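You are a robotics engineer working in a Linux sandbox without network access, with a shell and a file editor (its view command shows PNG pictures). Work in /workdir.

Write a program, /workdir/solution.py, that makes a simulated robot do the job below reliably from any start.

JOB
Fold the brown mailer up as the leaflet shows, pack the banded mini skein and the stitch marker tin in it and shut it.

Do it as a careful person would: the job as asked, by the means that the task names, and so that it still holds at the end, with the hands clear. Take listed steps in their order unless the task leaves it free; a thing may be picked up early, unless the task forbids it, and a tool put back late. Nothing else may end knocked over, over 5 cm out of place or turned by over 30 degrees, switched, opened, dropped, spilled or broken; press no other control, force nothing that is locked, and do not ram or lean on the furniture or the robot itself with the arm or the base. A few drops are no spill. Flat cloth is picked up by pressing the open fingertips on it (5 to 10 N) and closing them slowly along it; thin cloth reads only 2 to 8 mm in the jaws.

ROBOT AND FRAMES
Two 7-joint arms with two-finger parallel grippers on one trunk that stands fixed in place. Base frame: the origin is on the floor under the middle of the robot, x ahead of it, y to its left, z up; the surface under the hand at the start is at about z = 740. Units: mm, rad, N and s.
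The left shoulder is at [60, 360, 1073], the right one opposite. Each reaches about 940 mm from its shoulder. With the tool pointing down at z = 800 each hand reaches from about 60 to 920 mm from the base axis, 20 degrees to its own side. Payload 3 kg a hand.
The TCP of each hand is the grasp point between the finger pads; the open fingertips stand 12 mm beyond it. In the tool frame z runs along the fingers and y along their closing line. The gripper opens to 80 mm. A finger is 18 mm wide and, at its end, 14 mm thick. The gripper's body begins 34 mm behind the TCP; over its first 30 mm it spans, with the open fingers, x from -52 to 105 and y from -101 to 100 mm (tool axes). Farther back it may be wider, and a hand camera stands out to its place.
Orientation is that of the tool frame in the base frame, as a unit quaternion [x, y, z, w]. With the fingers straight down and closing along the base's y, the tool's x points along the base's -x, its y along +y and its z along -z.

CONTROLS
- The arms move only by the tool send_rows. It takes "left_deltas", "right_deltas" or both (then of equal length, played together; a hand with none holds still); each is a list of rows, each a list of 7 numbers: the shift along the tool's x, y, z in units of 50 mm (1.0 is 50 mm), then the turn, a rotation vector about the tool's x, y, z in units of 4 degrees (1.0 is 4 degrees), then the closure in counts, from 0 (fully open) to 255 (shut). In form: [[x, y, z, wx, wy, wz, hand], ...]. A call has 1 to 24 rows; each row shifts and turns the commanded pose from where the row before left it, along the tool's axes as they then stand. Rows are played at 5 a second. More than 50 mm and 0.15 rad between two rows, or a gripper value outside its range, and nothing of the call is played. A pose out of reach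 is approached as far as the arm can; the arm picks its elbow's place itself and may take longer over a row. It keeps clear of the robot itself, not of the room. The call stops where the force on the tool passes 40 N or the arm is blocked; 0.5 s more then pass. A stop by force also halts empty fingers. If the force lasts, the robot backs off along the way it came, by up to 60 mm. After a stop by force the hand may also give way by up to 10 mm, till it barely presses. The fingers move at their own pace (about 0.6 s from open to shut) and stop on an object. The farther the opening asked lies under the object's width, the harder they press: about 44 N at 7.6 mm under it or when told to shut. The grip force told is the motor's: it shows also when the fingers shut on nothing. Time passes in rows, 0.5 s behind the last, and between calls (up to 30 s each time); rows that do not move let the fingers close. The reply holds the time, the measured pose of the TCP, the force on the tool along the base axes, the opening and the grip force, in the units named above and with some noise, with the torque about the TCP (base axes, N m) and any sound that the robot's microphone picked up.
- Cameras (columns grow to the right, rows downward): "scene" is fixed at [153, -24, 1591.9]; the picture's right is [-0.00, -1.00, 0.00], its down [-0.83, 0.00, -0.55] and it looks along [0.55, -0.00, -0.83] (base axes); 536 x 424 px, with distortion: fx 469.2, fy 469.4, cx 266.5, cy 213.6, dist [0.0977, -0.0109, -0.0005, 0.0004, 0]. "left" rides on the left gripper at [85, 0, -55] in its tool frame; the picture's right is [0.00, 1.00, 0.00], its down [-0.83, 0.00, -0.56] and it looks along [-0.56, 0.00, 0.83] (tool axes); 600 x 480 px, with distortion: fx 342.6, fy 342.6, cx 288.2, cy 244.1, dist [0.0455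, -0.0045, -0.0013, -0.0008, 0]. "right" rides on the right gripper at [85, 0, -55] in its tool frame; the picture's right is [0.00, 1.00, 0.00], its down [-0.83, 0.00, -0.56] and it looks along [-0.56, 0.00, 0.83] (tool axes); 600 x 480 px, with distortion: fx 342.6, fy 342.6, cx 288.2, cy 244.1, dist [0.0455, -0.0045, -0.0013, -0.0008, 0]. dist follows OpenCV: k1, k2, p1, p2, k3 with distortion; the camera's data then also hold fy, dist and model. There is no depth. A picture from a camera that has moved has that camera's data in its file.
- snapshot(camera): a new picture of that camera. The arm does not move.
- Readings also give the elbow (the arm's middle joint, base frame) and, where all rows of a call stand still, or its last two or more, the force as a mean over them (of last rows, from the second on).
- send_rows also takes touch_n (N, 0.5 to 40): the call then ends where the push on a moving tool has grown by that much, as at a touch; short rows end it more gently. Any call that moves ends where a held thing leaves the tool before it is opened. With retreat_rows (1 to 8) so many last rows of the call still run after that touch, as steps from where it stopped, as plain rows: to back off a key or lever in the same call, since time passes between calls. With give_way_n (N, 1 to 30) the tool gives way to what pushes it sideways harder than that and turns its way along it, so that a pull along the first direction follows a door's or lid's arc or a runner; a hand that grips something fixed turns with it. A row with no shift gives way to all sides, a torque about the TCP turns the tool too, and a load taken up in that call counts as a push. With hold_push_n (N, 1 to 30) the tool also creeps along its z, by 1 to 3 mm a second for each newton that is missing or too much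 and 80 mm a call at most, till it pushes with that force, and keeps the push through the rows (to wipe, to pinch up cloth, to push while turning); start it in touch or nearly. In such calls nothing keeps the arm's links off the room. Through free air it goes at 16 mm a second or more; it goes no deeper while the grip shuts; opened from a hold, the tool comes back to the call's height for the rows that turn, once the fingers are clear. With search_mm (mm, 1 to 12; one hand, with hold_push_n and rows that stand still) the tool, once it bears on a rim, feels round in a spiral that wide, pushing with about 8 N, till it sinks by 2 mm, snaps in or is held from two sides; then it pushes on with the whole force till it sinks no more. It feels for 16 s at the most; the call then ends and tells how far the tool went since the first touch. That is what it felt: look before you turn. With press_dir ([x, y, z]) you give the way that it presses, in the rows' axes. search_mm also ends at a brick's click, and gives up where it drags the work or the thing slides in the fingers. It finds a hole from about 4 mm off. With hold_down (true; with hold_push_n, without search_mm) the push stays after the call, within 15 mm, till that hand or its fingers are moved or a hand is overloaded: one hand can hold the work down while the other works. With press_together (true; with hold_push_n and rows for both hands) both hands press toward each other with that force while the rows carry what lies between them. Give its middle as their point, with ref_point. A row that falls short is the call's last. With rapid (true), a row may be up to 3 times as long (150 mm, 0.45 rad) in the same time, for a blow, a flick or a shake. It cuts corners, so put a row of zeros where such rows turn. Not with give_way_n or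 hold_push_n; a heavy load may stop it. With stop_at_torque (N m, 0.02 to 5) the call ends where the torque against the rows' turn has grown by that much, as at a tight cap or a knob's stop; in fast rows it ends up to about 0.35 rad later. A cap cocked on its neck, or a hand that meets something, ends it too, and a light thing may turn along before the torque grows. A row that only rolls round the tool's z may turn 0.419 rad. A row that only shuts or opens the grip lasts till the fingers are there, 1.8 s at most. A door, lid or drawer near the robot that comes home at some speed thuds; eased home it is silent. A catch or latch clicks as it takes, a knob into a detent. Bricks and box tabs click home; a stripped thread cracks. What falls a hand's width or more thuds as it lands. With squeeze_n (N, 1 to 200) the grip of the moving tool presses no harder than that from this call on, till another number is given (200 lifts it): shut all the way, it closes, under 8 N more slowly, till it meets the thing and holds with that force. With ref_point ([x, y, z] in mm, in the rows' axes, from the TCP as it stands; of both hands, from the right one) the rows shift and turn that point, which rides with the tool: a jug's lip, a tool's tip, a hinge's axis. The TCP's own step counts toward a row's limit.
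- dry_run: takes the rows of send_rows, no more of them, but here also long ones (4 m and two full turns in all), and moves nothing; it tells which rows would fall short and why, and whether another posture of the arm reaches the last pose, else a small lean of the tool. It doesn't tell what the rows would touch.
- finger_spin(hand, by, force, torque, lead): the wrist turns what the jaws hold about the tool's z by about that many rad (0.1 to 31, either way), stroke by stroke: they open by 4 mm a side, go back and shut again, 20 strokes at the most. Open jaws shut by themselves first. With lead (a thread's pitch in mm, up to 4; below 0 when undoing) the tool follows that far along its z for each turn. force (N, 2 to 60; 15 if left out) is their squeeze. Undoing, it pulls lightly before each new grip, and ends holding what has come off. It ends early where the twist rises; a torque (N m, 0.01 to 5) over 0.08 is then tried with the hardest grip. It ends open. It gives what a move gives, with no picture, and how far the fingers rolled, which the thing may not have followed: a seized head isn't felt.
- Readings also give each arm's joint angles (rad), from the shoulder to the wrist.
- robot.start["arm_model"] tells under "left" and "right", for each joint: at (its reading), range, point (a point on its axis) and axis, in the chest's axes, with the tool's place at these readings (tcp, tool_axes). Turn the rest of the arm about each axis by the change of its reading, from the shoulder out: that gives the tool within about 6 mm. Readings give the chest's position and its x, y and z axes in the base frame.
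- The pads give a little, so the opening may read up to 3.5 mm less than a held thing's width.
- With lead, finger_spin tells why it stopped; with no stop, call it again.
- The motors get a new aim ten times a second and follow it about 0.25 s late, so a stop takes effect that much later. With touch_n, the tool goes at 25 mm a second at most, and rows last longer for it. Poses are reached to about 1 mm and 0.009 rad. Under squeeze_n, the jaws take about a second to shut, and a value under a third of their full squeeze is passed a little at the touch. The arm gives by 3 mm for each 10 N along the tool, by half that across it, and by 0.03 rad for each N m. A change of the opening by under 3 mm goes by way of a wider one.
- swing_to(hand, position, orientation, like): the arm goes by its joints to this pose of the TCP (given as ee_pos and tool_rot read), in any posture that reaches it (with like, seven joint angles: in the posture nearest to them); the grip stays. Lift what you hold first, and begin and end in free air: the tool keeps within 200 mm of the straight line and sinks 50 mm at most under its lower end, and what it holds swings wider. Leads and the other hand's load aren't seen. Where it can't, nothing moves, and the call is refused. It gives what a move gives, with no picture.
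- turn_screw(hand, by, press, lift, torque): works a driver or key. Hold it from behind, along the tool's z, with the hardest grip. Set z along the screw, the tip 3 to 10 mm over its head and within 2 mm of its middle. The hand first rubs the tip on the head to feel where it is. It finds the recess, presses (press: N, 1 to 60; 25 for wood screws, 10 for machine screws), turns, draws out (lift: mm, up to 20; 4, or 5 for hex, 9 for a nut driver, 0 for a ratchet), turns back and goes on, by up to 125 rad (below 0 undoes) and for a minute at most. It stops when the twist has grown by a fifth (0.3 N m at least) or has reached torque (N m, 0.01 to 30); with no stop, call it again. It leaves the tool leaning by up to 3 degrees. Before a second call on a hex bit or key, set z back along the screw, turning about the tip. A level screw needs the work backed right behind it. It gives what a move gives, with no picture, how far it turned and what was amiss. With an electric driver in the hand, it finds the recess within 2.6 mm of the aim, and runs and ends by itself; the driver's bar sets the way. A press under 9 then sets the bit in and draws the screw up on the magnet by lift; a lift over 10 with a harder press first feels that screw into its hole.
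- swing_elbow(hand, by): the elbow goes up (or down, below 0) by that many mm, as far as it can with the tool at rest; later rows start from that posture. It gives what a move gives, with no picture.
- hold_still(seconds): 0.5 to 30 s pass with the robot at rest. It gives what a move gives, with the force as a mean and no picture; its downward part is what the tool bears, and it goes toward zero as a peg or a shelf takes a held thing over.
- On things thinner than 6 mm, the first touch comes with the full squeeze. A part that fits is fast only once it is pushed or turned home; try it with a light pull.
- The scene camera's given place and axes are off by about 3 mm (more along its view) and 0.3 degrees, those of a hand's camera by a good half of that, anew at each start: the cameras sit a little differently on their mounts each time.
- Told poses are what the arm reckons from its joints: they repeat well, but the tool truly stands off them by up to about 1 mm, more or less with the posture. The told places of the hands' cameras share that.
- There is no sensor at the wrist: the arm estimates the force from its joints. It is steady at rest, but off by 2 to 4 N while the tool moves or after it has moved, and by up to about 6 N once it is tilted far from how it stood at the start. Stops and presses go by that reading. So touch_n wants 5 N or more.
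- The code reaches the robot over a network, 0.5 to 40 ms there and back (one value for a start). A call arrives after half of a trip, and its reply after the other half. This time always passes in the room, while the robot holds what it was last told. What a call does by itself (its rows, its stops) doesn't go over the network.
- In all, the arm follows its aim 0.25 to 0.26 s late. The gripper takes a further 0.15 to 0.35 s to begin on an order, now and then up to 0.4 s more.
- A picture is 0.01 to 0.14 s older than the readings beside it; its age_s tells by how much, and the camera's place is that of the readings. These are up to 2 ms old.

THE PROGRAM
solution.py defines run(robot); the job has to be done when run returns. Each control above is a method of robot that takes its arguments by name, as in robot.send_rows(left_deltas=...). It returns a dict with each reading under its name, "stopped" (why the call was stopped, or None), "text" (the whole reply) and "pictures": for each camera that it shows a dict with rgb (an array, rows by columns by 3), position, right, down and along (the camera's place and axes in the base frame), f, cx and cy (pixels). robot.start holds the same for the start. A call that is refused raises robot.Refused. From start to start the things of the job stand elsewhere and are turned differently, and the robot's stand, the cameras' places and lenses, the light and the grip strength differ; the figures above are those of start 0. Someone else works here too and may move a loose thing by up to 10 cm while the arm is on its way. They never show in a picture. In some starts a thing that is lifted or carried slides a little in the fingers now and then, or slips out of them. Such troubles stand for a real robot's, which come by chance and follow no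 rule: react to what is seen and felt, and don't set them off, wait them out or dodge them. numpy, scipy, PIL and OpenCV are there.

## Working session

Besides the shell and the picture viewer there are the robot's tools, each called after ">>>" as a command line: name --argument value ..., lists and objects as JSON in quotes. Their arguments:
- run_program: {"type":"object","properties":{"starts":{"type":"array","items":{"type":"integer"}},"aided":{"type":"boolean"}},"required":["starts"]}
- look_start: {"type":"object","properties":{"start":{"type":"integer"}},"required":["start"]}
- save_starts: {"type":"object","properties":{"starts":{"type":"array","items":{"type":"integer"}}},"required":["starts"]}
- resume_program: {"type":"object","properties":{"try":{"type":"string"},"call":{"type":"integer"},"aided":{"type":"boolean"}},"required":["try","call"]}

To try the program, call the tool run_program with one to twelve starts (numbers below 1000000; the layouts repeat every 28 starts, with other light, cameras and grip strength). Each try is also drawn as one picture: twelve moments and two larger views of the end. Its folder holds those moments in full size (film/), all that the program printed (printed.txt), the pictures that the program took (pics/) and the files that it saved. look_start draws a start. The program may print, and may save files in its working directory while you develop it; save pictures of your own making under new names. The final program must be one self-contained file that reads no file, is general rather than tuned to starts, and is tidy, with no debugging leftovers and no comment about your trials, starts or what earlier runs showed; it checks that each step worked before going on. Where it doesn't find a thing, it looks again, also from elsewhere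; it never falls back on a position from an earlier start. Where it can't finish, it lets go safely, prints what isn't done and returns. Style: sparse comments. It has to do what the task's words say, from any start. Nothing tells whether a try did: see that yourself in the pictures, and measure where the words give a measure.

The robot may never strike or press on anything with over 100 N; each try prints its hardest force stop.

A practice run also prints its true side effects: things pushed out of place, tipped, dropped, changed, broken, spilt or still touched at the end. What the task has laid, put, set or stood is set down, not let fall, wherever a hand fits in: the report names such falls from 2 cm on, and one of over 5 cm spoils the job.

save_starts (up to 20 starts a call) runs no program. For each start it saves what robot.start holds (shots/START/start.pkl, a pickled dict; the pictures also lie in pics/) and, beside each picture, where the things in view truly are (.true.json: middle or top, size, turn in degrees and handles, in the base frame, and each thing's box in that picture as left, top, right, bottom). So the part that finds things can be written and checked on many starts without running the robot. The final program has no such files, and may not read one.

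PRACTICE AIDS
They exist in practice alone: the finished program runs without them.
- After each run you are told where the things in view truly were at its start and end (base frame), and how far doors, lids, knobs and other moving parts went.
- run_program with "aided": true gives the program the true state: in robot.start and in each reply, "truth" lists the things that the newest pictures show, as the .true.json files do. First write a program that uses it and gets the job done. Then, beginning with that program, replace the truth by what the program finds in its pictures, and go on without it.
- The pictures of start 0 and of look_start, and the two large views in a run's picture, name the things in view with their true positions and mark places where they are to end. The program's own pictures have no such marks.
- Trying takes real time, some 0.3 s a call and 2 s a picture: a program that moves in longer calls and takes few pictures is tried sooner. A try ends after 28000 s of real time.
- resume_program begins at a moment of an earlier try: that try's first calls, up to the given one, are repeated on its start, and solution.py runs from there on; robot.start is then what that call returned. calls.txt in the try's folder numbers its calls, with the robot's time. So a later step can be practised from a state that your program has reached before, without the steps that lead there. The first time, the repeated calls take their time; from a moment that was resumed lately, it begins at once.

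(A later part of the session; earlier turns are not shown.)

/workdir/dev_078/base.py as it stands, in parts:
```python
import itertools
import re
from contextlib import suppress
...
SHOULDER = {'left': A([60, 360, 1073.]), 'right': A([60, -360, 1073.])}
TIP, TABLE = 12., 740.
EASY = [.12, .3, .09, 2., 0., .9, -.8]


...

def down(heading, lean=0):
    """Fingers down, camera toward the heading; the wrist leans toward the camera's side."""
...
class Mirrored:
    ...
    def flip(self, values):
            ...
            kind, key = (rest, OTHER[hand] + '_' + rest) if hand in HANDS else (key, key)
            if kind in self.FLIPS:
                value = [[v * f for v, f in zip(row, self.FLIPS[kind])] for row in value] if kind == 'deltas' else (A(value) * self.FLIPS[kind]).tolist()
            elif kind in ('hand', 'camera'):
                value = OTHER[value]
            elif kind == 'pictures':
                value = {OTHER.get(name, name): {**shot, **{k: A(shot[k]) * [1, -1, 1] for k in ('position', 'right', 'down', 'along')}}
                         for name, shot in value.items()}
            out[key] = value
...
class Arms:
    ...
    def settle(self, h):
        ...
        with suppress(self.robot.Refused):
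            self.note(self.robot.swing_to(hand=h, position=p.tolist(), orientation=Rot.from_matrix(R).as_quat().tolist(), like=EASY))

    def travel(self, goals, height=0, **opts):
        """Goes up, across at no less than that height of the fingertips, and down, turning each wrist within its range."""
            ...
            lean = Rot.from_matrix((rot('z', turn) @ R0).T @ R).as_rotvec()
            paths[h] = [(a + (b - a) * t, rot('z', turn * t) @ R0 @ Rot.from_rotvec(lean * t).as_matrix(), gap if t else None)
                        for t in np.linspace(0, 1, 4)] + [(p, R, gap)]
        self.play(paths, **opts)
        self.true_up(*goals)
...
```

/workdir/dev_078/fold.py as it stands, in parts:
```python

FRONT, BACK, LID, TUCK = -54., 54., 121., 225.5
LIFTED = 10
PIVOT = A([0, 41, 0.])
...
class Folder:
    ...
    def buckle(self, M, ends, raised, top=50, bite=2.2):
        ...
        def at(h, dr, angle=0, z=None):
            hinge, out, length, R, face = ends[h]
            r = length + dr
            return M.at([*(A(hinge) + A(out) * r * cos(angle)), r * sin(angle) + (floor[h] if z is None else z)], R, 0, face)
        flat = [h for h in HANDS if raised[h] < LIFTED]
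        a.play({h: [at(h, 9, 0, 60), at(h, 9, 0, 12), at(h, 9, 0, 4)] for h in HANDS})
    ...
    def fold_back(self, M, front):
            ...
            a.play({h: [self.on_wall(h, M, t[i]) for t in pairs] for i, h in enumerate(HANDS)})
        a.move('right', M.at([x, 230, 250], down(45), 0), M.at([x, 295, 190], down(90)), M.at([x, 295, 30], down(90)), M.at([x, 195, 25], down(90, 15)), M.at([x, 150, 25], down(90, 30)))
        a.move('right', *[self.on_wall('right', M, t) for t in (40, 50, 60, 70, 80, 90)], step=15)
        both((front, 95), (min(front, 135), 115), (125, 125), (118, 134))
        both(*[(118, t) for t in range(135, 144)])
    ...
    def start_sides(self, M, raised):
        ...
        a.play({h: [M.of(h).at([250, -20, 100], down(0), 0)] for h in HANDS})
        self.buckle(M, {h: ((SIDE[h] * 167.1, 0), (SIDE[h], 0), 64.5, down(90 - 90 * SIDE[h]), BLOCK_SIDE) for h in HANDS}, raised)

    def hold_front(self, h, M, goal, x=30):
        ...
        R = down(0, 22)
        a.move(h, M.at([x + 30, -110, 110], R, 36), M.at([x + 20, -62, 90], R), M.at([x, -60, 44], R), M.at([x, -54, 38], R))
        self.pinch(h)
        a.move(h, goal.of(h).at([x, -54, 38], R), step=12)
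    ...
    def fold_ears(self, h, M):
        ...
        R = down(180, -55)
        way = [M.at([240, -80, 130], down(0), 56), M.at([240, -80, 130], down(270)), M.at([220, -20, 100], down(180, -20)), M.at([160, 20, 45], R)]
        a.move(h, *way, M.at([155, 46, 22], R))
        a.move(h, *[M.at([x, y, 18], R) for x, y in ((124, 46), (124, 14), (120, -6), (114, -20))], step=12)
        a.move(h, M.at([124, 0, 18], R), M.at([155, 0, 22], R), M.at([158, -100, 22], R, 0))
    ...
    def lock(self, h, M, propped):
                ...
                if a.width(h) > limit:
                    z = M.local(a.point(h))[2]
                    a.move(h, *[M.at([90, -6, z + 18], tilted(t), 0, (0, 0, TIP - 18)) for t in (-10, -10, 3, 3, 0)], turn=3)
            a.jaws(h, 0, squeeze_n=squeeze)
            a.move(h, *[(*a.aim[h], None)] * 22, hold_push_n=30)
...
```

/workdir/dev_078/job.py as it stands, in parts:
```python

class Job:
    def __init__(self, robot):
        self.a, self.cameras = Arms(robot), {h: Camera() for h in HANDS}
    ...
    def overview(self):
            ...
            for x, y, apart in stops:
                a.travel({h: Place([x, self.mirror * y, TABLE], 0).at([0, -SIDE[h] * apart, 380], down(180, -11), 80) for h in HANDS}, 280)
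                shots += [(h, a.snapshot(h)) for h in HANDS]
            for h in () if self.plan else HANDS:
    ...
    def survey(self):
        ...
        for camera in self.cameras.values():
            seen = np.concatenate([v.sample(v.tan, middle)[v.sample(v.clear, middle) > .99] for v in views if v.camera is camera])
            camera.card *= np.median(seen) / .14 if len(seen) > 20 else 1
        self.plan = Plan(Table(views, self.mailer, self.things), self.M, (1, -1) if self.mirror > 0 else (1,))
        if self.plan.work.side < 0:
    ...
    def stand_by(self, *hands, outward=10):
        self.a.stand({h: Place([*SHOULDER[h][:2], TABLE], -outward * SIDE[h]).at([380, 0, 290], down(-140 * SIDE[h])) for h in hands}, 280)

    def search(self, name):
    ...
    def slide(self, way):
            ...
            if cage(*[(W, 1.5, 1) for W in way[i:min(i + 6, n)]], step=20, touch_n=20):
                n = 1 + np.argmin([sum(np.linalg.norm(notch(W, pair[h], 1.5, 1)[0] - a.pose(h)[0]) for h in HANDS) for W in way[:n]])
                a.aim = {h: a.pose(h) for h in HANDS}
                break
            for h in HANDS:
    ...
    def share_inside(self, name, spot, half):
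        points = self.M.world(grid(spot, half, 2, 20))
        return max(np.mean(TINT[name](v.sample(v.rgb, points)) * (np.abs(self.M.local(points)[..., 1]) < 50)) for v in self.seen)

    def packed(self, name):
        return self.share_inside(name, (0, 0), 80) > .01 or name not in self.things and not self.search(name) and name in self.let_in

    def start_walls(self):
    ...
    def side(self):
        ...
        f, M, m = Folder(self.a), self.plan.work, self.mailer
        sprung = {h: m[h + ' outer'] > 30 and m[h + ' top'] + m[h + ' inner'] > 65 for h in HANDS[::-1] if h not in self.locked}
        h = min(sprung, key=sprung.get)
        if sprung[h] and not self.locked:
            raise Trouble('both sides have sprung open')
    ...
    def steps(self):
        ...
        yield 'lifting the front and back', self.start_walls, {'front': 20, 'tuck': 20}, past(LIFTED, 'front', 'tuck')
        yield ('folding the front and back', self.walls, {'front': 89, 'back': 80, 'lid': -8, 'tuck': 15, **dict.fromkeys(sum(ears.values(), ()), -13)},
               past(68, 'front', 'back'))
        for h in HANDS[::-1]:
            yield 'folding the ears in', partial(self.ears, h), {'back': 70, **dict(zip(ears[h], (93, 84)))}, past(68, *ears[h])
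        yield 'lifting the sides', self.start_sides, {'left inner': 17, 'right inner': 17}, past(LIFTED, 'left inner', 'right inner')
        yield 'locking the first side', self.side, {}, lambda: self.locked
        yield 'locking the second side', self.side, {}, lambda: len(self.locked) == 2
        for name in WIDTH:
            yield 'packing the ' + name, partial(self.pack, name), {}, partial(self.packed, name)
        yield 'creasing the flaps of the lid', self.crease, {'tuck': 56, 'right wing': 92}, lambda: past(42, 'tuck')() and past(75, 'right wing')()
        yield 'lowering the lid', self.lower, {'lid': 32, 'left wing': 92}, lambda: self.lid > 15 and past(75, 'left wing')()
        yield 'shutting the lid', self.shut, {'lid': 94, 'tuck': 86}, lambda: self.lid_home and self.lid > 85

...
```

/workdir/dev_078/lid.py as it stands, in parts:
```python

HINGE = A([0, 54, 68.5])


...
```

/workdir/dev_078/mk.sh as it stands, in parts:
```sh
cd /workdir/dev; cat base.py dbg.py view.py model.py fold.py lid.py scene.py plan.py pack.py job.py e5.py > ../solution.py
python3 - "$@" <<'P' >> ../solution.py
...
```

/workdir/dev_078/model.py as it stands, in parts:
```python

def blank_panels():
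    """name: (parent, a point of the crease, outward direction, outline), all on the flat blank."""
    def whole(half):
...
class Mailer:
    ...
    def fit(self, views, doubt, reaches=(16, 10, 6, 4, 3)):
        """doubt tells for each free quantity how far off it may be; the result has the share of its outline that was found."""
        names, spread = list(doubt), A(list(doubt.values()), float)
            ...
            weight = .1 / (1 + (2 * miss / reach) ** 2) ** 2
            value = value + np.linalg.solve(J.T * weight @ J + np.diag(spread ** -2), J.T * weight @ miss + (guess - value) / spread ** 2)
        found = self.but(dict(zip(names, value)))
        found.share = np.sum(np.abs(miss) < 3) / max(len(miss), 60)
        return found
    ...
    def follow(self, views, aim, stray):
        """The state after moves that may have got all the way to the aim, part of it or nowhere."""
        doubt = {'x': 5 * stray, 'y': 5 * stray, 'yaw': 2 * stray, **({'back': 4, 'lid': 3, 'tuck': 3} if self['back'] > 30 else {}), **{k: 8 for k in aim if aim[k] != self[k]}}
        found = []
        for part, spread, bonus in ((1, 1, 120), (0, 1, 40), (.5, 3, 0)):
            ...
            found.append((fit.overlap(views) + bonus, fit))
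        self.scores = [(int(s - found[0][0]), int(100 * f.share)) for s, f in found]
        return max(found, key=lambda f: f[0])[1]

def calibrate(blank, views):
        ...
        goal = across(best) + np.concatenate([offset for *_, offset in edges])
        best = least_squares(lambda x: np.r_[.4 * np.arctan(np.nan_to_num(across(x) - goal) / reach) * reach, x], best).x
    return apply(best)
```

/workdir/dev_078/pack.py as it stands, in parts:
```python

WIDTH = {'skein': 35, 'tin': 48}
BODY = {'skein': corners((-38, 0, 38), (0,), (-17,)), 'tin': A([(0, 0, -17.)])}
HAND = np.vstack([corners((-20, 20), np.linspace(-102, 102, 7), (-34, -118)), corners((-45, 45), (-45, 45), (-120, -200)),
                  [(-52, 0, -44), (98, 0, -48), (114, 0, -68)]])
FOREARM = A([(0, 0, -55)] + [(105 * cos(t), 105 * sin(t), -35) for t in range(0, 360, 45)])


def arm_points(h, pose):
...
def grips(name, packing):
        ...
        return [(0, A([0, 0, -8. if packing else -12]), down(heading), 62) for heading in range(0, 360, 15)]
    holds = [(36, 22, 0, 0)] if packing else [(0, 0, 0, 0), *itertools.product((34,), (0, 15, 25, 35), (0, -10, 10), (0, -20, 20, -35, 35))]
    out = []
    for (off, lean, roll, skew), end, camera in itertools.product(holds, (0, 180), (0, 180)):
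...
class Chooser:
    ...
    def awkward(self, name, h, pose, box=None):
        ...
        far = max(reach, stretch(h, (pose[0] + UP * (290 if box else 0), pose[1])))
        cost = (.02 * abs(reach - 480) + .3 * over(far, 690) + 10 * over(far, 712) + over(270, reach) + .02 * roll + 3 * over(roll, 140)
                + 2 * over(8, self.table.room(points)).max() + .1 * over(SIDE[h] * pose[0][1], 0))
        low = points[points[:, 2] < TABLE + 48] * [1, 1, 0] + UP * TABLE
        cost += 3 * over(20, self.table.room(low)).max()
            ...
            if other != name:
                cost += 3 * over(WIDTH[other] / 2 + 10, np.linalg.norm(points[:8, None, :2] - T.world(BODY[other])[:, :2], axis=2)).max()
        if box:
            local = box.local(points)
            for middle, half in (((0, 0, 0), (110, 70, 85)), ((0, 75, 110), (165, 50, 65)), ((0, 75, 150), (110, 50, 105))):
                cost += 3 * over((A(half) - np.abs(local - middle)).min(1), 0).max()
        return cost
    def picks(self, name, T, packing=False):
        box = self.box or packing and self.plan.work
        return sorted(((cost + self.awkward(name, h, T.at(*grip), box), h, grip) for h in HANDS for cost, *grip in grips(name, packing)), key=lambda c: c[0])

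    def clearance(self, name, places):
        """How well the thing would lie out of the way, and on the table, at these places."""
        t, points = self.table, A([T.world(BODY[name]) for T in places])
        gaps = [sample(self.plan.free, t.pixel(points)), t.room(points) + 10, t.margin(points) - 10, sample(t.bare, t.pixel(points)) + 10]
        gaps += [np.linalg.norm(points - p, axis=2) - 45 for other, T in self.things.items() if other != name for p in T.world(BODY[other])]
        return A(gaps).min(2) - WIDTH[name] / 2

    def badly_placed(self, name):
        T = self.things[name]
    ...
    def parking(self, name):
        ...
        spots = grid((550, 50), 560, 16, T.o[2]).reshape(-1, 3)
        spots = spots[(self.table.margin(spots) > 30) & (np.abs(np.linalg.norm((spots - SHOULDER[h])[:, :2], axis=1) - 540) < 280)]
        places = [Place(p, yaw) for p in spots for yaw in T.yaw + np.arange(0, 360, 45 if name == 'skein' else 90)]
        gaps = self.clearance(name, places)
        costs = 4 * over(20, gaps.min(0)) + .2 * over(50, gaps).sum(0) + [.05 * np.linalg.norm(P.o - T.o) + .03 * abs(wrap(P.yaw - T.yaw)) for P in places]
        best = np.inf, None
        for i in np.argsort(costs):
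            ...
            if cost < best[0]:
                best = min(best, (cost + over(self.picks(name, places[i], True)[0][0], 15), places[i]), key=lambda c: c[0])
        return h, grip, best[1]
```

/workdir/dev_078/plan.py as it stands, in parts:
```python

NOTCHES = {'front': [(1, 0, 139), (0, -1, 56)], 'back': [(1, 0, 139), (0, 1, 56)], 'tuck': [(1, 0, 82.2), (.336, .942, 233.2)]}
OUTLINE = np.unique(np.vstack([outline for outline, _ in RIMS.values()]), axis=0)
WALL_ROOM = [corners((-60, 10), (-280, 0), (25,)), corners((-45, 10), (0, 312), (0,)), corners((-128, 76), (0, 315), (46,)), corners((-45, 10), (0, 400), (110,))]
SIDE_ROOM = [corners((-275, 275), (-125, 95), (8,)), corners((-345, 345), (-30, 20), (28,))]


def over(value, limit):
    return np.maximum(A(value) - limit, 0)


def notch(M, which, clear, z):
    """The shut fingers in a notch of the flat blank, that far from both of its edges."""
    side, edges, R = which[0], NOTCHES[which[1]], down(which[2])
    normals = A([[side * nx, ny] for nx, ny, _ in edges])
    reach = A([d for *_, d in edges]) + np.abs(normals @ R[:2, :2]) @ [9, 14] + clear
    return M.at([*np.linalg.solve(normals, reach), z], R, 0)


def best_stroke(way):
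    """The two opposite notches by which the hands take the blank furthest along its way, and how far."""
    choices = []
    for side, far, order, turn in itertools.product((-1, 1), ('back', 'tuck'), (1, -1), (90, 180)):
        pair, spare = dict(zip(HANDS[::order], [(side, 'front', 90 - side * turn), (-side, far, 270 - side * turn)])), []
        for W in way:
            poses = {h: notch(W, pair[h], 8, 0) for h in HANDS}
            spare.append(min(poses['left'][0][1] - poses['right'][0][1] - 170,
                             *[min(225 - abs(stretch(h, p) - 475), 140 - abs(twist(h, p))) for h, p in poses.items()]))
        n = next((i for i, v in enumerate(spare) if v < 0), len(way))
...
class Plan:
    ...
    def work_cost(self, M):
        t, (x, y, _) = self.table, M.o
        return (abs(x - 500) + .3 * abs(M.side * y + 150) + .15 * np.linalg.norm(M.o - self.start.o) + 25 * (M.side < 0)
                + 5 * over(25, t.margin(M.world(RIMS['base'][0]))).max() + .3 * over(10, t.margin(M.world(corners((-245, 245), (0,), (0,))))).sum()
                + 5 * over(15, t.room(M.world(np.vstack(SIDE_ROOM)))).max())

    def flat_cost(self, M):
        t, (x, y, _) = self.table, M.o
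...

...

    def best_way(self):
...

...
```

```bash
cd /workdir/dev; cat > /tmp/tidy.py <<'E'
from ed import ed
ed('base.py',
'import itertools\nimport re', '''"""Folds the brown mailer, packs the skein and the tin in it and shuts it.

Lengths are in mm and angles in degrees. The mailer's own frame has its origin under the middle of its base,
with x toward its right side and y toward its lid.
"""
import itertools
import re''',
'''TIP, TABLE = 12., 740.
EASY = [.12, .3, .09, 2., 0., .9, -.8]
''', '''TIP, TABLE = 12., 740.
EASY_POSTURE = [.12, .3, .09, 2., 0., .9, -.8]
''',
'''def down(heading, lean=0):''', '''def over(value, limit):
    return np.maximum(A(value) - limit, 0)


def ramp(value, low, high):
    return np.clip((value - low) / (high - low), 0, 1)


def corners(*spans):
    return A(list(itertools.product(*spans)), float)


def grid(centre, half, step, z):
    """Points of a level square; rows run along x and columns along y."""
    d = np.arange(-half, half + step / 2, step)
    return np.stack(np.broadcast_arrays(centre[0] + d[:, None], centre[1] + d, float(z)), -1)


# Moving the arms

def down(heading, lean=0):''',
'''            if kind in self.FLIPS:
                value = [[v * f for v, f in zip(row, self.FLIPS[kind])] for row in value] if kind == 'deltas' else (A(value) * self.FLIPS[kind]).tolist()
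''', '''            if kind == 'deltas':
                value = [[v * f for v, f in zip(row, self.FLIPS[kind])] for row in value]
            elif kind in self.FLIPS:
                value = (A(value) * self.FLIPS[kind]).tolist()
''',
'''                value = {OTHER.get(name, name): {**shot, **{k: A(shot[k]) * [1, -1, 1] for k in ('position', 'right', 'down', 'along')}}
''', '''                vectors = 'position', 'right', 'down', 'along'
                value = {OTHER.get(name, name): {**shot, **{k: A(shot[k]) * [1, -1, 1] for k in vectors}}
''',
'''            self.note(self.robot.swing_to(hand=h, position=p.tolist(), orientation=Rot.from_matrix(R).as_quat().tolist(), like=EASY))
''', '''            self.note(self.robot.swing_to(hand=h, position=p.tolist(), orientation=Rot.from_matrix(R).as_quat().tolist(),
                                          like=EASY_POSTURE))
''',
'''            paths[h] = [(a + (b - a) * t, rot('z', turn * t) @ R0 @ Rot.from_rotvec(lean * t).as_matrix(), gap if t else None)
                        for t in np.linspace(0, 1, 4)] + [(p, R, gap)]
''', '''            paths[h] = [(a + (b - a) * t, rot('z', turn * t) @ R0 @ Rot.from_rotvec(lean * t).as_matrix(),
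                         gap if t else None) for t in np.linspace(0, 1, 4)] + [(p, R, gap)]
''')
ed('view.py',
'\nclass Camera:', '\n\n# Pictures\n\nclass Camera:',
'''        maps = cv2.initUndistortRectifyMap(lens, A(shot.get('dist', [0] * 5), float), None, self.K, [int(n * zoom) for n in raw.shape[1::-1]], cv2.CV_32FC1)
''', '''        size = [int(n * zoom) for n in raw.shape[1::-1]]
        maps = cv2.initUndistortRectifyMap(lens, A(shot.get('dist', [0] * 5), float), None, self.K, size, cv2.CV_32FC1)
''',
'''def corners(*spans):
    return A(list(itertools.product(*spans)), float)


''', '',
'''        for part in (finger, finger * [1, -1, 1], corners((-22, 22), (-104, 104), (-33, -120)), corners((-54, 0), (-18, 18), (-42, -85)),
                     corners((-50, 50), (-50, 50), (-110, -270))):
''', '''        for part in (finger, finger * [1, -1, 1], corners((-22, 22), (-104, 104), (-33, -120)),
                     corners((-54, 0), (-18, 18), (-42, -85)), corners((-50, 50), (-50, 50), (-110, -270))):
''',
'''def grid(centre, half, step, z):
    """Points of a level square; rows run along x and columns along y."""
    d = np.arange(-half, half + step / 2, step)
    return np.stack(np.broadcast_arrays(centre[0] + d[:, None], centre[1] + d, float(z)), -1)


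''', '')
ed('model.py',
'\ndef blank_panels():', '\n\n# The mailer\n\ndef blank_panels():',
'''            value = value + np.linalg.solve(J.T * weight @ J + np.diag(spread ** -2), J.T * weight @ miss + (guess - value) / spread ** 2)
''', '''            value = value + np.linalg.solve(J.T * weight @ J + np.diag(spread ** -2),
                                            J.T * weight @ miss + (guess - value) / spread ** 2)
''',
'''"""doubt tells for each free quantity how far off it may be; the result has the share of its outline that was found."""''',
'''"""doubt tells how far off each free quantity may be; the result has the share of its outline that was found."""''',
'''        doubt = {'x': 5 * stray, 'y': 5 * stray, 'yaw': 2 * stray, **({'back': 4, 'lid': 3, 'tuck': 3} if self['back'] > 30 else {}), **{k: 8 for k in aim if aim[k] != self[k]}}
''', '''        doubt = {'x': 5 * stray, 'y': 5 * stray, 'yaw': 2 * stray}
        if self['back'] > 30:
            doubt.update(back=4, lid=3, tuck=3)
        doubt.update({k: 8 for k in aim if aim[k] != self[k]})
''',
'''        self.scores = [(int(s - found[0][0]), int(100 * f.share)) for s, f in found]
''', '',
'''        best = least_squares(lambda x: np.r_[.4 * np.arctan(np.nan_to_num(across(x) - goal) / reach) * reach, x], best).x''',
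'''        best = least_squares(lambda x: np.r_[.4 * np.arctan(np.nan_to_num(across(x) - goal) / reach) * reach, x], best).x''')
ed('fold.py',
'\nFRONT, BACK, LID, TUCK = -54., 54., 121., 225.5', '\n\n# Folding\n\nFRONT, BACK, TUCK = -54., 54., 225.5',
'''        a.move('right', M.at([x, 230, 250], down(45), 0), M.at([x, 295, 190], down(90)), M.at([x, 295, 30], down(90)), M.at([x, 195, 25], down(90, 15)), M.at([x, 150, 25], down(90, 30)))
''', '''        a.move('right', M.at([x, 230, 250], down(45), 0), M.at([x, 295, 190], down(90)), M.at([x, 295, 30], down(90)),
               M.at([x, 195, 25], down(90, 15)), M.at([x, 150, 25], down(90, 30)))
''',
'''        self.buckle(M, {h: ((SIDE[h] * 167.1, 0), (SIDE[h], 0), 64.5, down(90 - 90 * SIDE[h]), BLOCK_SIDE) for h in HANDS}, raised)
''', '''        ends = {h: ((s * 167.1, 0), (s, 0), 64.5, down(90 - 90 * s), BLOCK_SIDE) for h, s in SIDE.items()}
        self.buckle(M, ends, raised)
''',
'''        way = [M.at([240, -80, 130], down(0), 56), M.at([240, -80, 130], down(270)), M.at([220, -20, 100], down(180, -20)), M.at([160, 20, 45], R)]
''', '''        way = [M.at([240, -80, 130], down(0), 56), M.at([240, -80, 130], down(270)),
               M.at([220, -20, 100], down(180, -20)), M.at([160, 20, 45], R)]
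''',
'''        a.move(h, M.at([x + 30, -110, 110], R, 36), M.at([x + 20, -62, 90], R), M.at([x, -60, 44], R), M.at([x, -54, 38], R))
''', '''        a.move(h, *[M.at(p, R, 36) for p in ([x + 30, -110, 110], [x + 20, -62, 90], [x, -60, 44], [x, -54, 38])])
''')
ed('lid.py', '\nHINGE = A([0, 54, 68.5])', '\n\n# Shutting\n\nHINGE = A([0, 54, 68.5])')
ed('scene.py',
'\ndef match(score', '''

# Finding things on the table

TINT = {'skein': lambda rgb: ramp(purple(rgb), .05, .15), 'tin': lambda rgb: ramp(teal(rgb), .03, .12)}
TINTED = {'skein': [corners((17 * end, 52 * end), (-14, 14), (-14, 5)) for end in (-1, 1)],
          'tin': [A([(23 * cos(t), 23 * sin(t), 0) for t in range(0, 360, 30)])]}


def match(score''',
'''def ramp(value, low, high):
    return np.clip((value - low) / (high - low), 0, 1)


TINT = {'skein': lambda rgb: ramp(purple(rgb), .05, .15), 'tin': lambda rgb: ramp(teal(rgb), .03, .12)}
TINTED = {'skein': [corners((17 * end, 52 * end), (-14, 14), (-14, 5)) for end in (-1, 1)],
          'tin': [A([(23 * cos(t), 23 * sin(t), 0) for t in range(0, 360, 30)])]}


''', '',
'''        worth, place = match(TINT[name](rgb) * seen, points, (np.hypot(x, y) < 22.5) * 1., [0], 10)
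    else:
        worth, place = match(TINT[name](rgb) * seen, points, ((x > 17) & (x < 54) & (y < 16)) * 1., range(0, 180, 2 * step), 17)
    place.worth = worth
''', '''        shape, yaws, ring = np.hypot(x, y) < 22.5, [0], 10
    else:
        shape, yaws, ring = (x > 17) & (x < 54) & (y < 16), range(0, 180, 2 * step), 17
    worth, place = match(TINT[name](rgb) * seen, points, shape * 1., yaws, ring)
''',
'    blank.worth = worth\n', '',
'        self.rgb = rgb * seen[..., None]\n', '',
'''    _, patch, stats, _ = cv2.connectedComponentsWithStats(cv2.morphologyEx(np.uint8(mask), cv2.MORPH_OPEN, np.ones((5, 5), np.uint8)))
''', '''    solid = cv2.morphologyEx(np.uint8(mask), cv2.MORPH_OPEN, np.ones((5, 5), np.uint8))
    _, patch, stats, _ = cv2.connectedComponentsWithStats(solid)
''',
'''        at, outward = self.points[border][:, :2] - inside, slope[border] / np.linalg.norm(slope[border], axis=1, keepdims=True)
''', '''        at = self.points[border][:, :2] - inside
        outward = slope[border] / np.linalg.norm(slope[border], axis=1, keepdims=True)
''',
'''            votes = np.convolve(np.histogram((at @ normal)[outward @ normal > .95], np.arange(60, 600, 2))[0], np.ones(3), 'same')
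''', '''            counts, _ = np.histogram((at @ normal)[outward @ normal > .95], np.arange(60, 600, 2))
            votes = np.convolve(counts, np.ones(3), 'same')
''',
'''        return sample(self.distance, self.pixel(points).reshape(len(points), -1, 2)).reshape(points.shape[:-1]) + .7 * (points[..., 2] - TABLE)
''', '''        level = sample(self.distance, self.pixel(points).reshape(len(points), -1, 2)).reshape(points.shape[:-1])
        return level + .7 * (points[..., 2] - TABLE)
''')
ed('plan.py',
'''
NOTCHES = {'front': [(1, 0, 139), (0, -1, 56)], 'back': [(1, 0, 139), (0, 1, 56)], 'tuck': [(1, 0, 82.2), (.336, .942, 233.2)]}
''', '''

# Choosing where to work

NOTCHES = {'front': [(1, 0, 139), (0, -1, 56)], 'back': [(1, 0, 139), (0, 1, 56)],
           'tuck': [(1, 0, 82.2), (.336, .942, 233.2)]}
''',
'''corners((-45, 10), (0, 312), (0,)), corners((-128, 76)''', '''corners((-45, 10), (0, 312), (0,)),
             corners((-128, 76)''',
'''def over(value, limit):
    return np.maximum(A(value) - limit, 0)


''', '',
'''                             *[min(225 - abs(stretch(h, p) - 475), 140 - abs(twist(h, p))) for h, p in poses.items()]))''',
'''                             *[min(225 - abs(stretch(h, p) - 475), 140 - abs(twist(h, p))) for h, p in poses.items()]))''',
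'''        return (abs(x - 500) + .3 * abs(M.side * y + 150) + .15 * np.linalg.norm(M.o - self.start.o) + 25 * (M.side < 0)
                + 5 * over(25, t.margin(M.world(RIMS['base'][0]))).max() + .3 * over(10, t.margin(M.world(corners((-245, 245), (0,), (0,))))).sum()
''', '''        return (abs(x - 500) + .3 * abs(M.side * y + 150) + .15 * np.linalg.norm(M.o - self.start.o) + 25 * (M.side < 0)
                + 5 * over(25, t.margin(M.world(RIMS['base'][0]))).max()
                + .3 * over(10, t.margin(M.world([(-245, 0, 0), (245, 0, 0)]))).sum()
''',
'''        return (.15 * np.linalg.norm(M.o - self.work.o) + .05 * np.linalg.norm(M.o - self.start.o) + .5 * abs(M.yaw + 98)
                + .3 * over(far, 660) + 5 * over(far, 695) + over(165, apart) + 5 * over(145, apart) + .3 * over(40, room) + 3 * over(15, room)
                + 3 * over(15, t.margin(M.world(RIMS['base'][0]))).max() + .2 * over(10, t.margin(M.world([(-26, -135, 0), (-26, 298, 0)]))).sum())
''', '''        return (.15 * np.linalg.norm(M.o - self.work.o) + .05 * np.linalg.norm(M.o - self.start.o) + .5 * abs(M.yaw + 98)
                + .3 * over(far, 660) + 5 * over(far, 695) + over(165, apart) + 5 * over(145, apart)
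                + .3 * over(40, room) + 3 * over(15, room) + 3 * over(15, t.margin(M.world(RIMS['base'][0]))).max()
                + .2 * over(10, t.margin(M.world([(-26, -135, 0), (-26, 298, 0)]))).sum())
''',
'''        stops = A([(*p[:2], self.start.yaw + turn * t) for p, t in ((self.start.world(PIVOT), 0), (spot, 0), (spot, 1), (self.flat.world(PIVOT), 1))])
        way = [s for a, b in zip(stops, stops[1:]) for s in np.linspace(a, b, int(np.linalg.norm((b - a) * [1, 1, 3]) / 17) + 2)[1:]]
''', '''        stops = A([(*p[:2], self.start.yaw + turn * t)
                   for p, t in ((self.start.world(PIVOT), 0), (spot, 0), (spot, 1), (self.flat.world(PIVOT), 1))])
        way = [s for a, b in zip(stops, stops[1:])
               for s in np.linspace(a, b, int(np.linalg.norm((b - a) * [1, 1, 3]) / 17) + 2)[1:]]
''',
'''        shapes = A([(OUTLINE - PIVOT) @ rot('z', self.start.yaw + turn).T for turn in np.linspace(0, wrap(self.flat.yaw - self.start.yaw), 30)])
        swept = [spots[:, None] + shapes.reshape(-1, 3)] + [(end + (spots - end) * k)[:, None] + shape
                                                           for end, shape in zip(ends, shapes[[0, -1]]) for k in (.25, .5, .75)]
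        cost = (np.linalg.norm(spots[:, None] - ends, axis=2).sum(1) + .2 * np.linalg.norm(spots[:, :2] - [520, 0], axis=1)
                + 5 * over(130, t.margin(spots)) + sum(w * over(25, t.room(s).min(1)) for w, s in zip([8] + [2] * 6, swept)))
''', '''        turns = np.linspace(0, wrap(self.flat.yaw - self.start.yaw), 30)
        shapes = A([(OUTLINE - PIVOT) @ rot('z', self.start.yaw + turn).T for turn in turns])
        swept = [spots[:, None] + shapes.reshape(-1, 3)]
        swept += [(end + (spots - end) * k)[:, None] + shape
                  for end, shape in zip(ends, shapes[[0, -1]]) for k in (.25, .5, .75)]
        cost = (np.linalg.norm(spots[:, None] - ends, axis=2).sum(1)
                + .2 * np.linalg.norm(spots[:, :2] - [520, 0], axis=1) + 5 * over(130, t.margin(spots))
                + sum(w * over(25, t.room(s).min(1)) for w, s in zip([8] + [2] * 6, swept)))
''',
'''        used = np.zeros(t.distance.shape, np.uint8)
        for W''', '''        used = np.zeros(t.distance.shape, np.uint8)
        fingers = np.vstack([corners((-163, 163), (-80, 80), (0,)), corners((-101, 101), (237,), (0,))])
        for W''',
'''t.pixel(W.world(np.vstack([corners((-163, 163), (-80, 80), (0,)), corners((-101, 101), (237,), (0,))])))''', 't.pixel(W.world(fingers))',
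'''        self.free = np.float32(t.spread(cv2.fillConvexPoly(np.zeros(t.distance.shape, np.uint8), cv2.convexHull(np.int32(lump)), 1)))
''', '''        used = cv2.fillConvexPoly(np.zeros(t.distance.shape, np.uint8), cv2.convexHull(np.int32(lump)), 1)
        self.free = np.float32(t.spread(used))
''')
ed('pack.py',
"\nWIDTH = {", "\n\n# Choosing how to take the skein and the tin\n\nWIDTH = {",
'''HAND = np.vstack([corners((-20, 20), np.linspace(-102, 102, 7), (-34, -118)), corners((-45, 45), (-45, 45), (-120, -200)),
                  [(-52''', '''HAND = np.vstack([corners((-20, 20), np.linspace(-102, 102, 7), (-34, -118)),
                  corners((-45, 45), (-45, 45), (-120, -200)), [(-52''',
'''    holds = [(36, 22, 0, 0)] if packing else [(0, 0, 0, 0), *itertools.product((34,), (0, 15, 25, 35), (0, -10, 10), (0, -20, 20, -35, 35))]
''', '''    by_an_end = itertools.product((34,), (0, 15, 25, 35), (0, -10, 10), (0, -20, 20, -35, 35))
    holds = [(36, 22, 0, 0)] if packing else [(0, 0, 0, 0), *by_an_end]
''',
'''        cost = (.02 * abs(reach - 480) + .3 * over(far, 690) + 10 * over(far, 712) + over(270, reach) + .02 * roll + 3 * over(roll, 140)
                + 2 * over''', '''        cost = (.02 * abs(reach - 480) + .3 * over(far, 690) + 10 * over(far, 712) + over(270, reach)
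                + .02 * roll + 3 * over(roll, 140)
                + 2 * over''',
'''                cost += 3 * over(WIDTH[other] / 2 + 10, np.linalg.norm(points[:8, None, :2] - T.world(BODY[other])[:, :2], axis=2)).max()
''', '''                apart = np.linalg.norm(points[:8, None, :2] - T.world(BODY[other])[:, :2], axis=2)
                cost += 3 * over(WIDTH[other] / 2 + 10, apart).max()
''',
'''            for middle, half in (((0, 0, 0), (110, 70, 85)), ((0, 75, 110), (165, 50, 65)), ((0, 75, 150), (110, 50, 105))):
''', '''            for middle, half in OPEN_BOX:
''',
'''for t in range(0, 360, 45)])
''', '''for t in range(0, 360, 45)])
OPEN_BOX = [((0, 0, 0), (110, 70, 85)), ((0, 75, 110), (165, 50, 65)), ((0, 75, 150), (110, 50, 105))]
''',
'''        return sorted(((cost + self.awkward(name, h, T.at(*grip), box), h, grip) for h in HANDS for cost, *grip in grips(name, packing)), key=lambda c: c[0])
''', '''        return sorted(((cost + self.awkward(name, h, T.at(*grip), box), h, grip)
                       for h in HANDS for cost, *grip in grips(name, packing)), key=lambda c: c[0])
''',
'''        gaps = [sample(self.plan.free, t.pixel(points)), t.room(points) + 10, t.margin(points) - 10, sample(t.bare, t.pixel(points)) + 10]
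        gaps += [np.linalg.norm(points - p, axis=2) - 45 for other, T in self.things.items() if other != name for p in T.world(BODY[other])]
''', '''        gaps = [sample(self.plan.free, t.pixel(points)), t.room(points) + 10, t.margin(points) - 10,
                sample(t.bare, t.pixel(points)) + 10]
        gaps += [np.linalg.norm(points - p, axis=2) - 45
                 for other, T in self.things.items() if other != name for p in T.world(BODY[other])]
''',
'''        spots = spots[(self.table.margin(spots) > 30) & (np.abs(np.linalg.norm((spots - SHOULDER[h])[:, :2], axis=1) - 540) < 280)]
''', '''        reach = np.linalg.norm((spots - SHOULDER[h])[:, :2], axis=1)
        spots = spots[(self.table.margin(spots) > 30) & (np.abs(reach - 540) < 280)]
''',
'''        costs = 4 * over(20, gaps.min(0)) + .2 * over(50, gaps).sum(0) + [.05 * np.linalg.norm(P.o - T.o) + .03 * abs(wrap(P.yaw - T.yaw)) for P in places]
''', '''        costs = (4 * over(20, gaps.min(0)) + .2 * over(50, gaps).sum(0)
                 + [.05 * np.linalg.norm(P.o - T.o) + .03 * abs(wrap(P.yaw - T.yaw)) for P in places])
''',
'''                best = min(best, (cost + over(self.picks(name, places[i], True)[0][0], 15), places[i]), key=lambda c: c[0])
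''', '''                later = over(self.picks(name, places[i], True)[0][0], 15)
                best = min(best, (cost + later, places[i]), key=lambda c: c[0])
''')
ed('job.py',
'\nclass Job:', '\n\n# The job\n\nclass Job:',
'''                a.travel({h: Place([x, self.mirror * y, TABLE], 0).at([0, -SIDE[h] * apart, 380], down(180, -11), 80) for h in HANDS}, 280)
''', '''                between = Place([x, self.mirror * y, TABLE], 0)
                a.travel({h: between.at([0, -SIDE[h] * apart, 380], down(180, -11), 80) for h in HANDS}, 280)
''',
'''            seen = np.concatenate([v.sample(v.tan, middle)[v.sample(v.clear, middle) > .99] for v in views if v.camera is camera])
''', '''            seen = np.concatenate([v.sample(v.tan, middle)[v.sample(v.clear, middle) > .99]
                                   for v in views if v.camera is camera])
''',
'''        self.a.stand({h: Place([*SHOULDER[h][:2], TABLE], -outward * SIDE[h]).at([380, 0, 290], down(-140 * SIDE[h])) for h in hands}, 280)
''', '''        ahead = {h: Place([*SHOULDER[h][:2], TABLE], -outward * SIDE[h]) for h in hands}
        self.a.stand({h: ahead[h].at([380, 0, 290], down(-140 * SIDE[h])) for h in hands}, 280)
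''',
'''                n = 1 + np.argmin([sum(np.linalg.norm(notch(W, pair[h], 1.5, 1)[0] - a.pose(h)[0]) for h in HANDS) for W in way[:n]])
''', '''                n = 1 + np.argmin([sum(np.linalg.norm(notch(W, pair[h], 1.5, 1)[0] - a.pose(h)[0]) for h in HANDS)
                                   for W in way[:n]])
''',
'''        return max(np.mean(TINT[name](v.sample(v.rgb, points)) * (np.abs(self.M.local(points)[..., 1]) < 50)) for v in self.seen)
''', '''        within = np.abs(self.M.local(points)[..., 1]) < 50
        return max(np.mean(TINT[name](v.sample(v.rgb, points)) * within) for v in self.seen)
''',
'''        return self.share_inside(name, (0, 0), 80) > .01 or name not in self.things and not self.search(name) and name in self.let_in
''', '''        if self.share_inside(name, (0, 0), 80) > .01:
            return True
        return name not in self.things and not self.search(name) and name in self.let_in
''',
'''        yield ('folding the front and back', self.walls, {'front': 89, 'back': 80, 'lid': -8, 'tuck': 15, **dict.fromkeys(sum(ears.values(), ()), -13)},
               past(68, 'front', 'back'))
        for h in HANDS[::-1]:
            yield 'folding the ears in', partial(self.ears, h), {'back': 70, **dict(zip(ears[h], (93, 84)))}, past(68, *ears[h])
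        yield 'lifting the sides', self.start_sides, {'left inner': 17, 'right inner': 17}, past(LIFTED, 'left inner', 'right inner')
''', '''        yield ('folding the front and back', self.walls,
               {'front': 89, 'back': 80, 'lid': -8, 'tuck': 15, **dict.fromkeys(sum(ears.values(), ()), -13)},
               past(68, 'front', 'back'))
        for h in HANDS[::-1]:
            yield ('folding the ears in', partial(self.ears, h), {'back': 70, **dict(zip(ears[h], (93, 84)))},
                   past(68, *ears[h]))
        yield ('lifting the sides', self.start_sides, {'left inner': 17, 'right inner': 17},
               past(LIFTED, 'left inner', 'right inner'))
''',
'''        yield 'creasing the flaps of the lid', self.crease, {'tuck': 56, 'right wing': 92}, lambda: past(42, 'tuck')() and past(75, 'right wing')()
        yield 'lowering the lid', self.lower, {'lid': 32, 'left wing': 92}, lambda: self.lid > 15 and past(75, 'left wing')()
''', '''        yield ('creasing the flaps of the lid', self.crease, {'tuck': 56, 'right wing': 92},
               lambda: self.mailer['tuck'] > 42 and self.mailer['right wing'] > 75)
        yield ('lowering the lid', self.lower, {'lid': 32, 'left wing': 92},
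               lambda: self.lid > 15 and self.mailer['left wing'] > 75)
''')
E
PYTHONPATH=. python3 /tmp/tidy.py
cat > final.sh <<'E'
cd /workdir/dev; cat base.py view.py model.py fold.py lid.py scene.py plan.py pack.py job.py > ${1:-../solution.py}
python3 -m py_compile ${1:-../solution.py}; python3 -m pyflakes ${1:-../solution.py} 2>/dev/null
E
sh final.sh /tmp/final.py; wc /tmp/final.py; awk 'length>124 {print FNR": "length": "$0}' /tmp/final.py; python3 -m pyflakes --version; python3 -m pycodestyle --version
```

```text
 1598  9886 76038 /tmp/final.py
188: 125:         """In free air the measured pose tells the commanded one, which changes unsaid where the arm falls a little short."""
606: 125:             return M.at([*(A(hinge) + A(out) * r * cos(angle)), r * sin(angle) + (floor[h] if z is None else z)], R, 0, face)
639: 133:         return M.at([-26, out * (54 + r * cos(angle) + 1.5 * sin(angle)), r * sin(angle) + 1.5 - 1.5 * cos(angle)], R, 0, BLOCK_SIDE)
653: 126:         self.a.move('left', M.at([-26, -145, 60], down(270, 20), 0), *[self.on_wall('left', M, t) for t in range(45, 96, 10)])
732: 129:             return flap.at([167 + 63 * cos(t), -6, 63 * sin(t) - np.interp(t, [45, 72], [10.5, 13])], G, gap, (0, -gap / 2, TIP))
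794: 125:                     a.move(h, *[M.at([90, -6, z + 18], tilted(t), 0, (0, 0, TIP - 18)) for t in (-10, -10, 3, 3, 0)], turn=3)
898: 134:             return M.at(HINGE + rot('x', lid) @ ([-15, 0, 104.5] + rot('x', tuck) @ [0, 1.5 + off, 34]), down(270, 25), 0, BLOCK_SIDE)
910: 128:                     'left': [M.at([-170, -50, 190], down(225, 15), 0), M.at([-70, -55, 200], down(270, 25)), push(31, 55, 20)]})
1361: 132:         """Cages the flat blank between both hands and slides it as far along the way as they reach; returns the rest of the way."""
1461: 128:         sprung = {h: m[h + ' outer'] > 30 and m[h + ' top'] + m[h + ' inner'] > 65 for h in HANDS[::-1] if h not in self.locked}
python3.13: No module named pyflakes
python3.13: No module named pycodestyle
```

```bash
cd /workdir/dev; cat > /tmp/tidy2.py <<'E'
from ed import ed
ed('base.py', '"""In free air the measured pose tells the commanded one, which changes unsaid where the arm falls a little short."""',
 '"""In free air the measured pose tells the commanded one, which shifts where the arm falls a little short."""')
ed('fold.py',
'''            r = length + dr
            return M.at([*(A(hinge) + A(out) * r * cos(angle)), r * sin(angle) + (floor[h] if z is None else z)], R, 0, face)
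''', '''            r, z = length + dr, floor[h] if z is None else z
            return M.at([*(A(hinge) + A(out) * r * cos(angle)), r * sin(angle) + z], R, 0, face)
''',
'''        return M.at([-26, out * (54 + r * cos(angle) + 1.5 * sin(angle)), r * sin(angle) + 1.5 - 1.5 * cos(angle)], R, 0, BLOCK_SIDE)
''', '''        y, z = 54 + r * cos(angle) + 1.5 * sin(angle), r * sin(angle) + 1.5 - 1.5 * cos(angle)
        return M.at([-26, out * y, z], R, 0, BLOCK_SIDE)
''',
'''        self.a.move('left', M.at([-26, -145, 60], down(270, 20), 0), *[self.on_wall('left', M, t) for t in range(45, 96, 10)])
''', '''        self.a.move('left', M.at([-26, -145, 60], down(270, 20), 0),
                    *[self.on_wall('left', M, t) for t in range(45, 96, 10)])
''',
'''            return flap.at([167 + 63 * cos(t), -6, 63 * sin(t) - np.interp(t, [45, 72], [10.5, 13])], G, gap, (0, -gap / 2, TIP))
''', '''            z = 63 * sin(t) - np.interp(t, [45, 72], [10.5, 13])
            return flap.at([167 + 63 * cos(t), -6, z], G, gap, (0, -gap / 2, TIP))
''',
'''                    z = M.local(a.point(h))[2]
                    a.move(h, *[M.at([90, -6, z + 18], tilted(t), 0, (0, 0, TIP - 18)) for t in (-10, -10, 3, 3, 0)], turn=3)
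''', '''                    z = M.local(a.point(h))[2] + 18
                    a.move(h, *[M.at([90, -6, z], tilted(t), 0, (0, 0, TIP - 18)) for t in (-10, -10, 3, 3, 0)], turn=3)
''')
ed('lid.py',
'''            return M.at(HINGE + rot('x', lid) @ ([-15, 0, 104.5] + rot('x', tuck) @ [0, 1.5 + off, 34]), down(270, 25), 0, BLOCK_SIDE)
''', '''            p = [-15, 0, 104.5] + rot('x', tuck) @ [0, 1.5 + off, 34]
            return M.at(HINGE + rot('x', lid) @ p, down(270, 25), 0, BLOCK_SIDE)
''',
'''M.at([-70, -55, 200], down(270, 25)), push(31, 55, 20)]})''', '''M.at([-70, -55, 200], down(270, 25)),
                             push(31, 55, 20)]})''')
ed('job.py',
'"""Cages the flat blank between both hands and slides it as far along the way as they reach; returns the rest of the way."""',
'"""Cages the flat blank between both hands and slides it as far as they reach; returns the rest of the way."""',
'''        sprung = {h: m[h + ' outer'] > 30 and m[h + ' top'] + m[h + ' inner'] > 65 for h in HANDS[::-1] if h not in self.locked}
''', '''        sprung = {h: m[h + ' outer'] > 30 and m[h + ' top'] + m[h + ' inner'] > 65
                  for h in HANDS[::-1] if h not in self.locked}
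''')
E
PYTHONPATH=. python3 /tmp/tidy2.py; sh final.sh /tmp/final.py
cat > unused.py <<'E'
import ast,re,sys,collections
s=open(sys.argv[1]).read(); t=ast.parse(s)
c=collections.Counter(re.findall(r'[A-Za-z_]\w*',s))
for n in ast.walk(t):
    if isinstance(n,(ast.FunctionDef,ast.ClassDef)) and c[n.name]<2: print('unused def',n.name)
    if isinstance(n,ast.Attribute) and isinstance(n.ctx,ast.Store) and len(re.findall(r'\.'+n.attr+r'\b',s))<2: print('unused attr',n.attr)
    if isinstance(n,ast.FunctionDef):
        st={x.id for x in ast.walk(n) if isinstance(x,ast.Name) and isinstance(x.ctx,ast.Store)}|{a.arg for a in n.args.args}
        ld={x.id for x in ast.walk(n) if isinstance(x,ast.Name) and isinstance(x.ctx,ast.Load)}
        for v in st-ld-{'_','self'}: print('unused local',n.name,v)
for n in t.body:
    for x in ast.walk(n) if isinstance(n,ast.Assign) else ():
        if isinstance(x,ast.Name) and isinstance(x.ctx,ast.Store) and c[x.id]<2: print('unused const',x.id)
    if isinstance(n,(ast.Import,ast.ImportFrom)):
        for a in n.names:
            if c[a.asname or a.name]<2: print('unused import',a.name)
E
python3 unused.py /tmp/final.py; sh mk.sh
```

```text
unused local find_blank worth
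unused def __getattr__
unused def __getitem__
unused local flat_cost x
unused local flat_cost y
```

```bash
cd /workdir/dev; python3 - <<'E'
from ed import ed
ed('scene.py','    worth, M = match(ramp','    _, M = match(ramp')
ed('plan.py','''    def flat_cost(self, M):
        t, (x, y, _) = self.table, M.o
''','''    def flat_cost(self, M):
        t = self.table
''')
E
sh mk.sh; python3 -c "import sys; sys.path.insert(0,'/workdir'); import solution"
```

```text
(no output)
```

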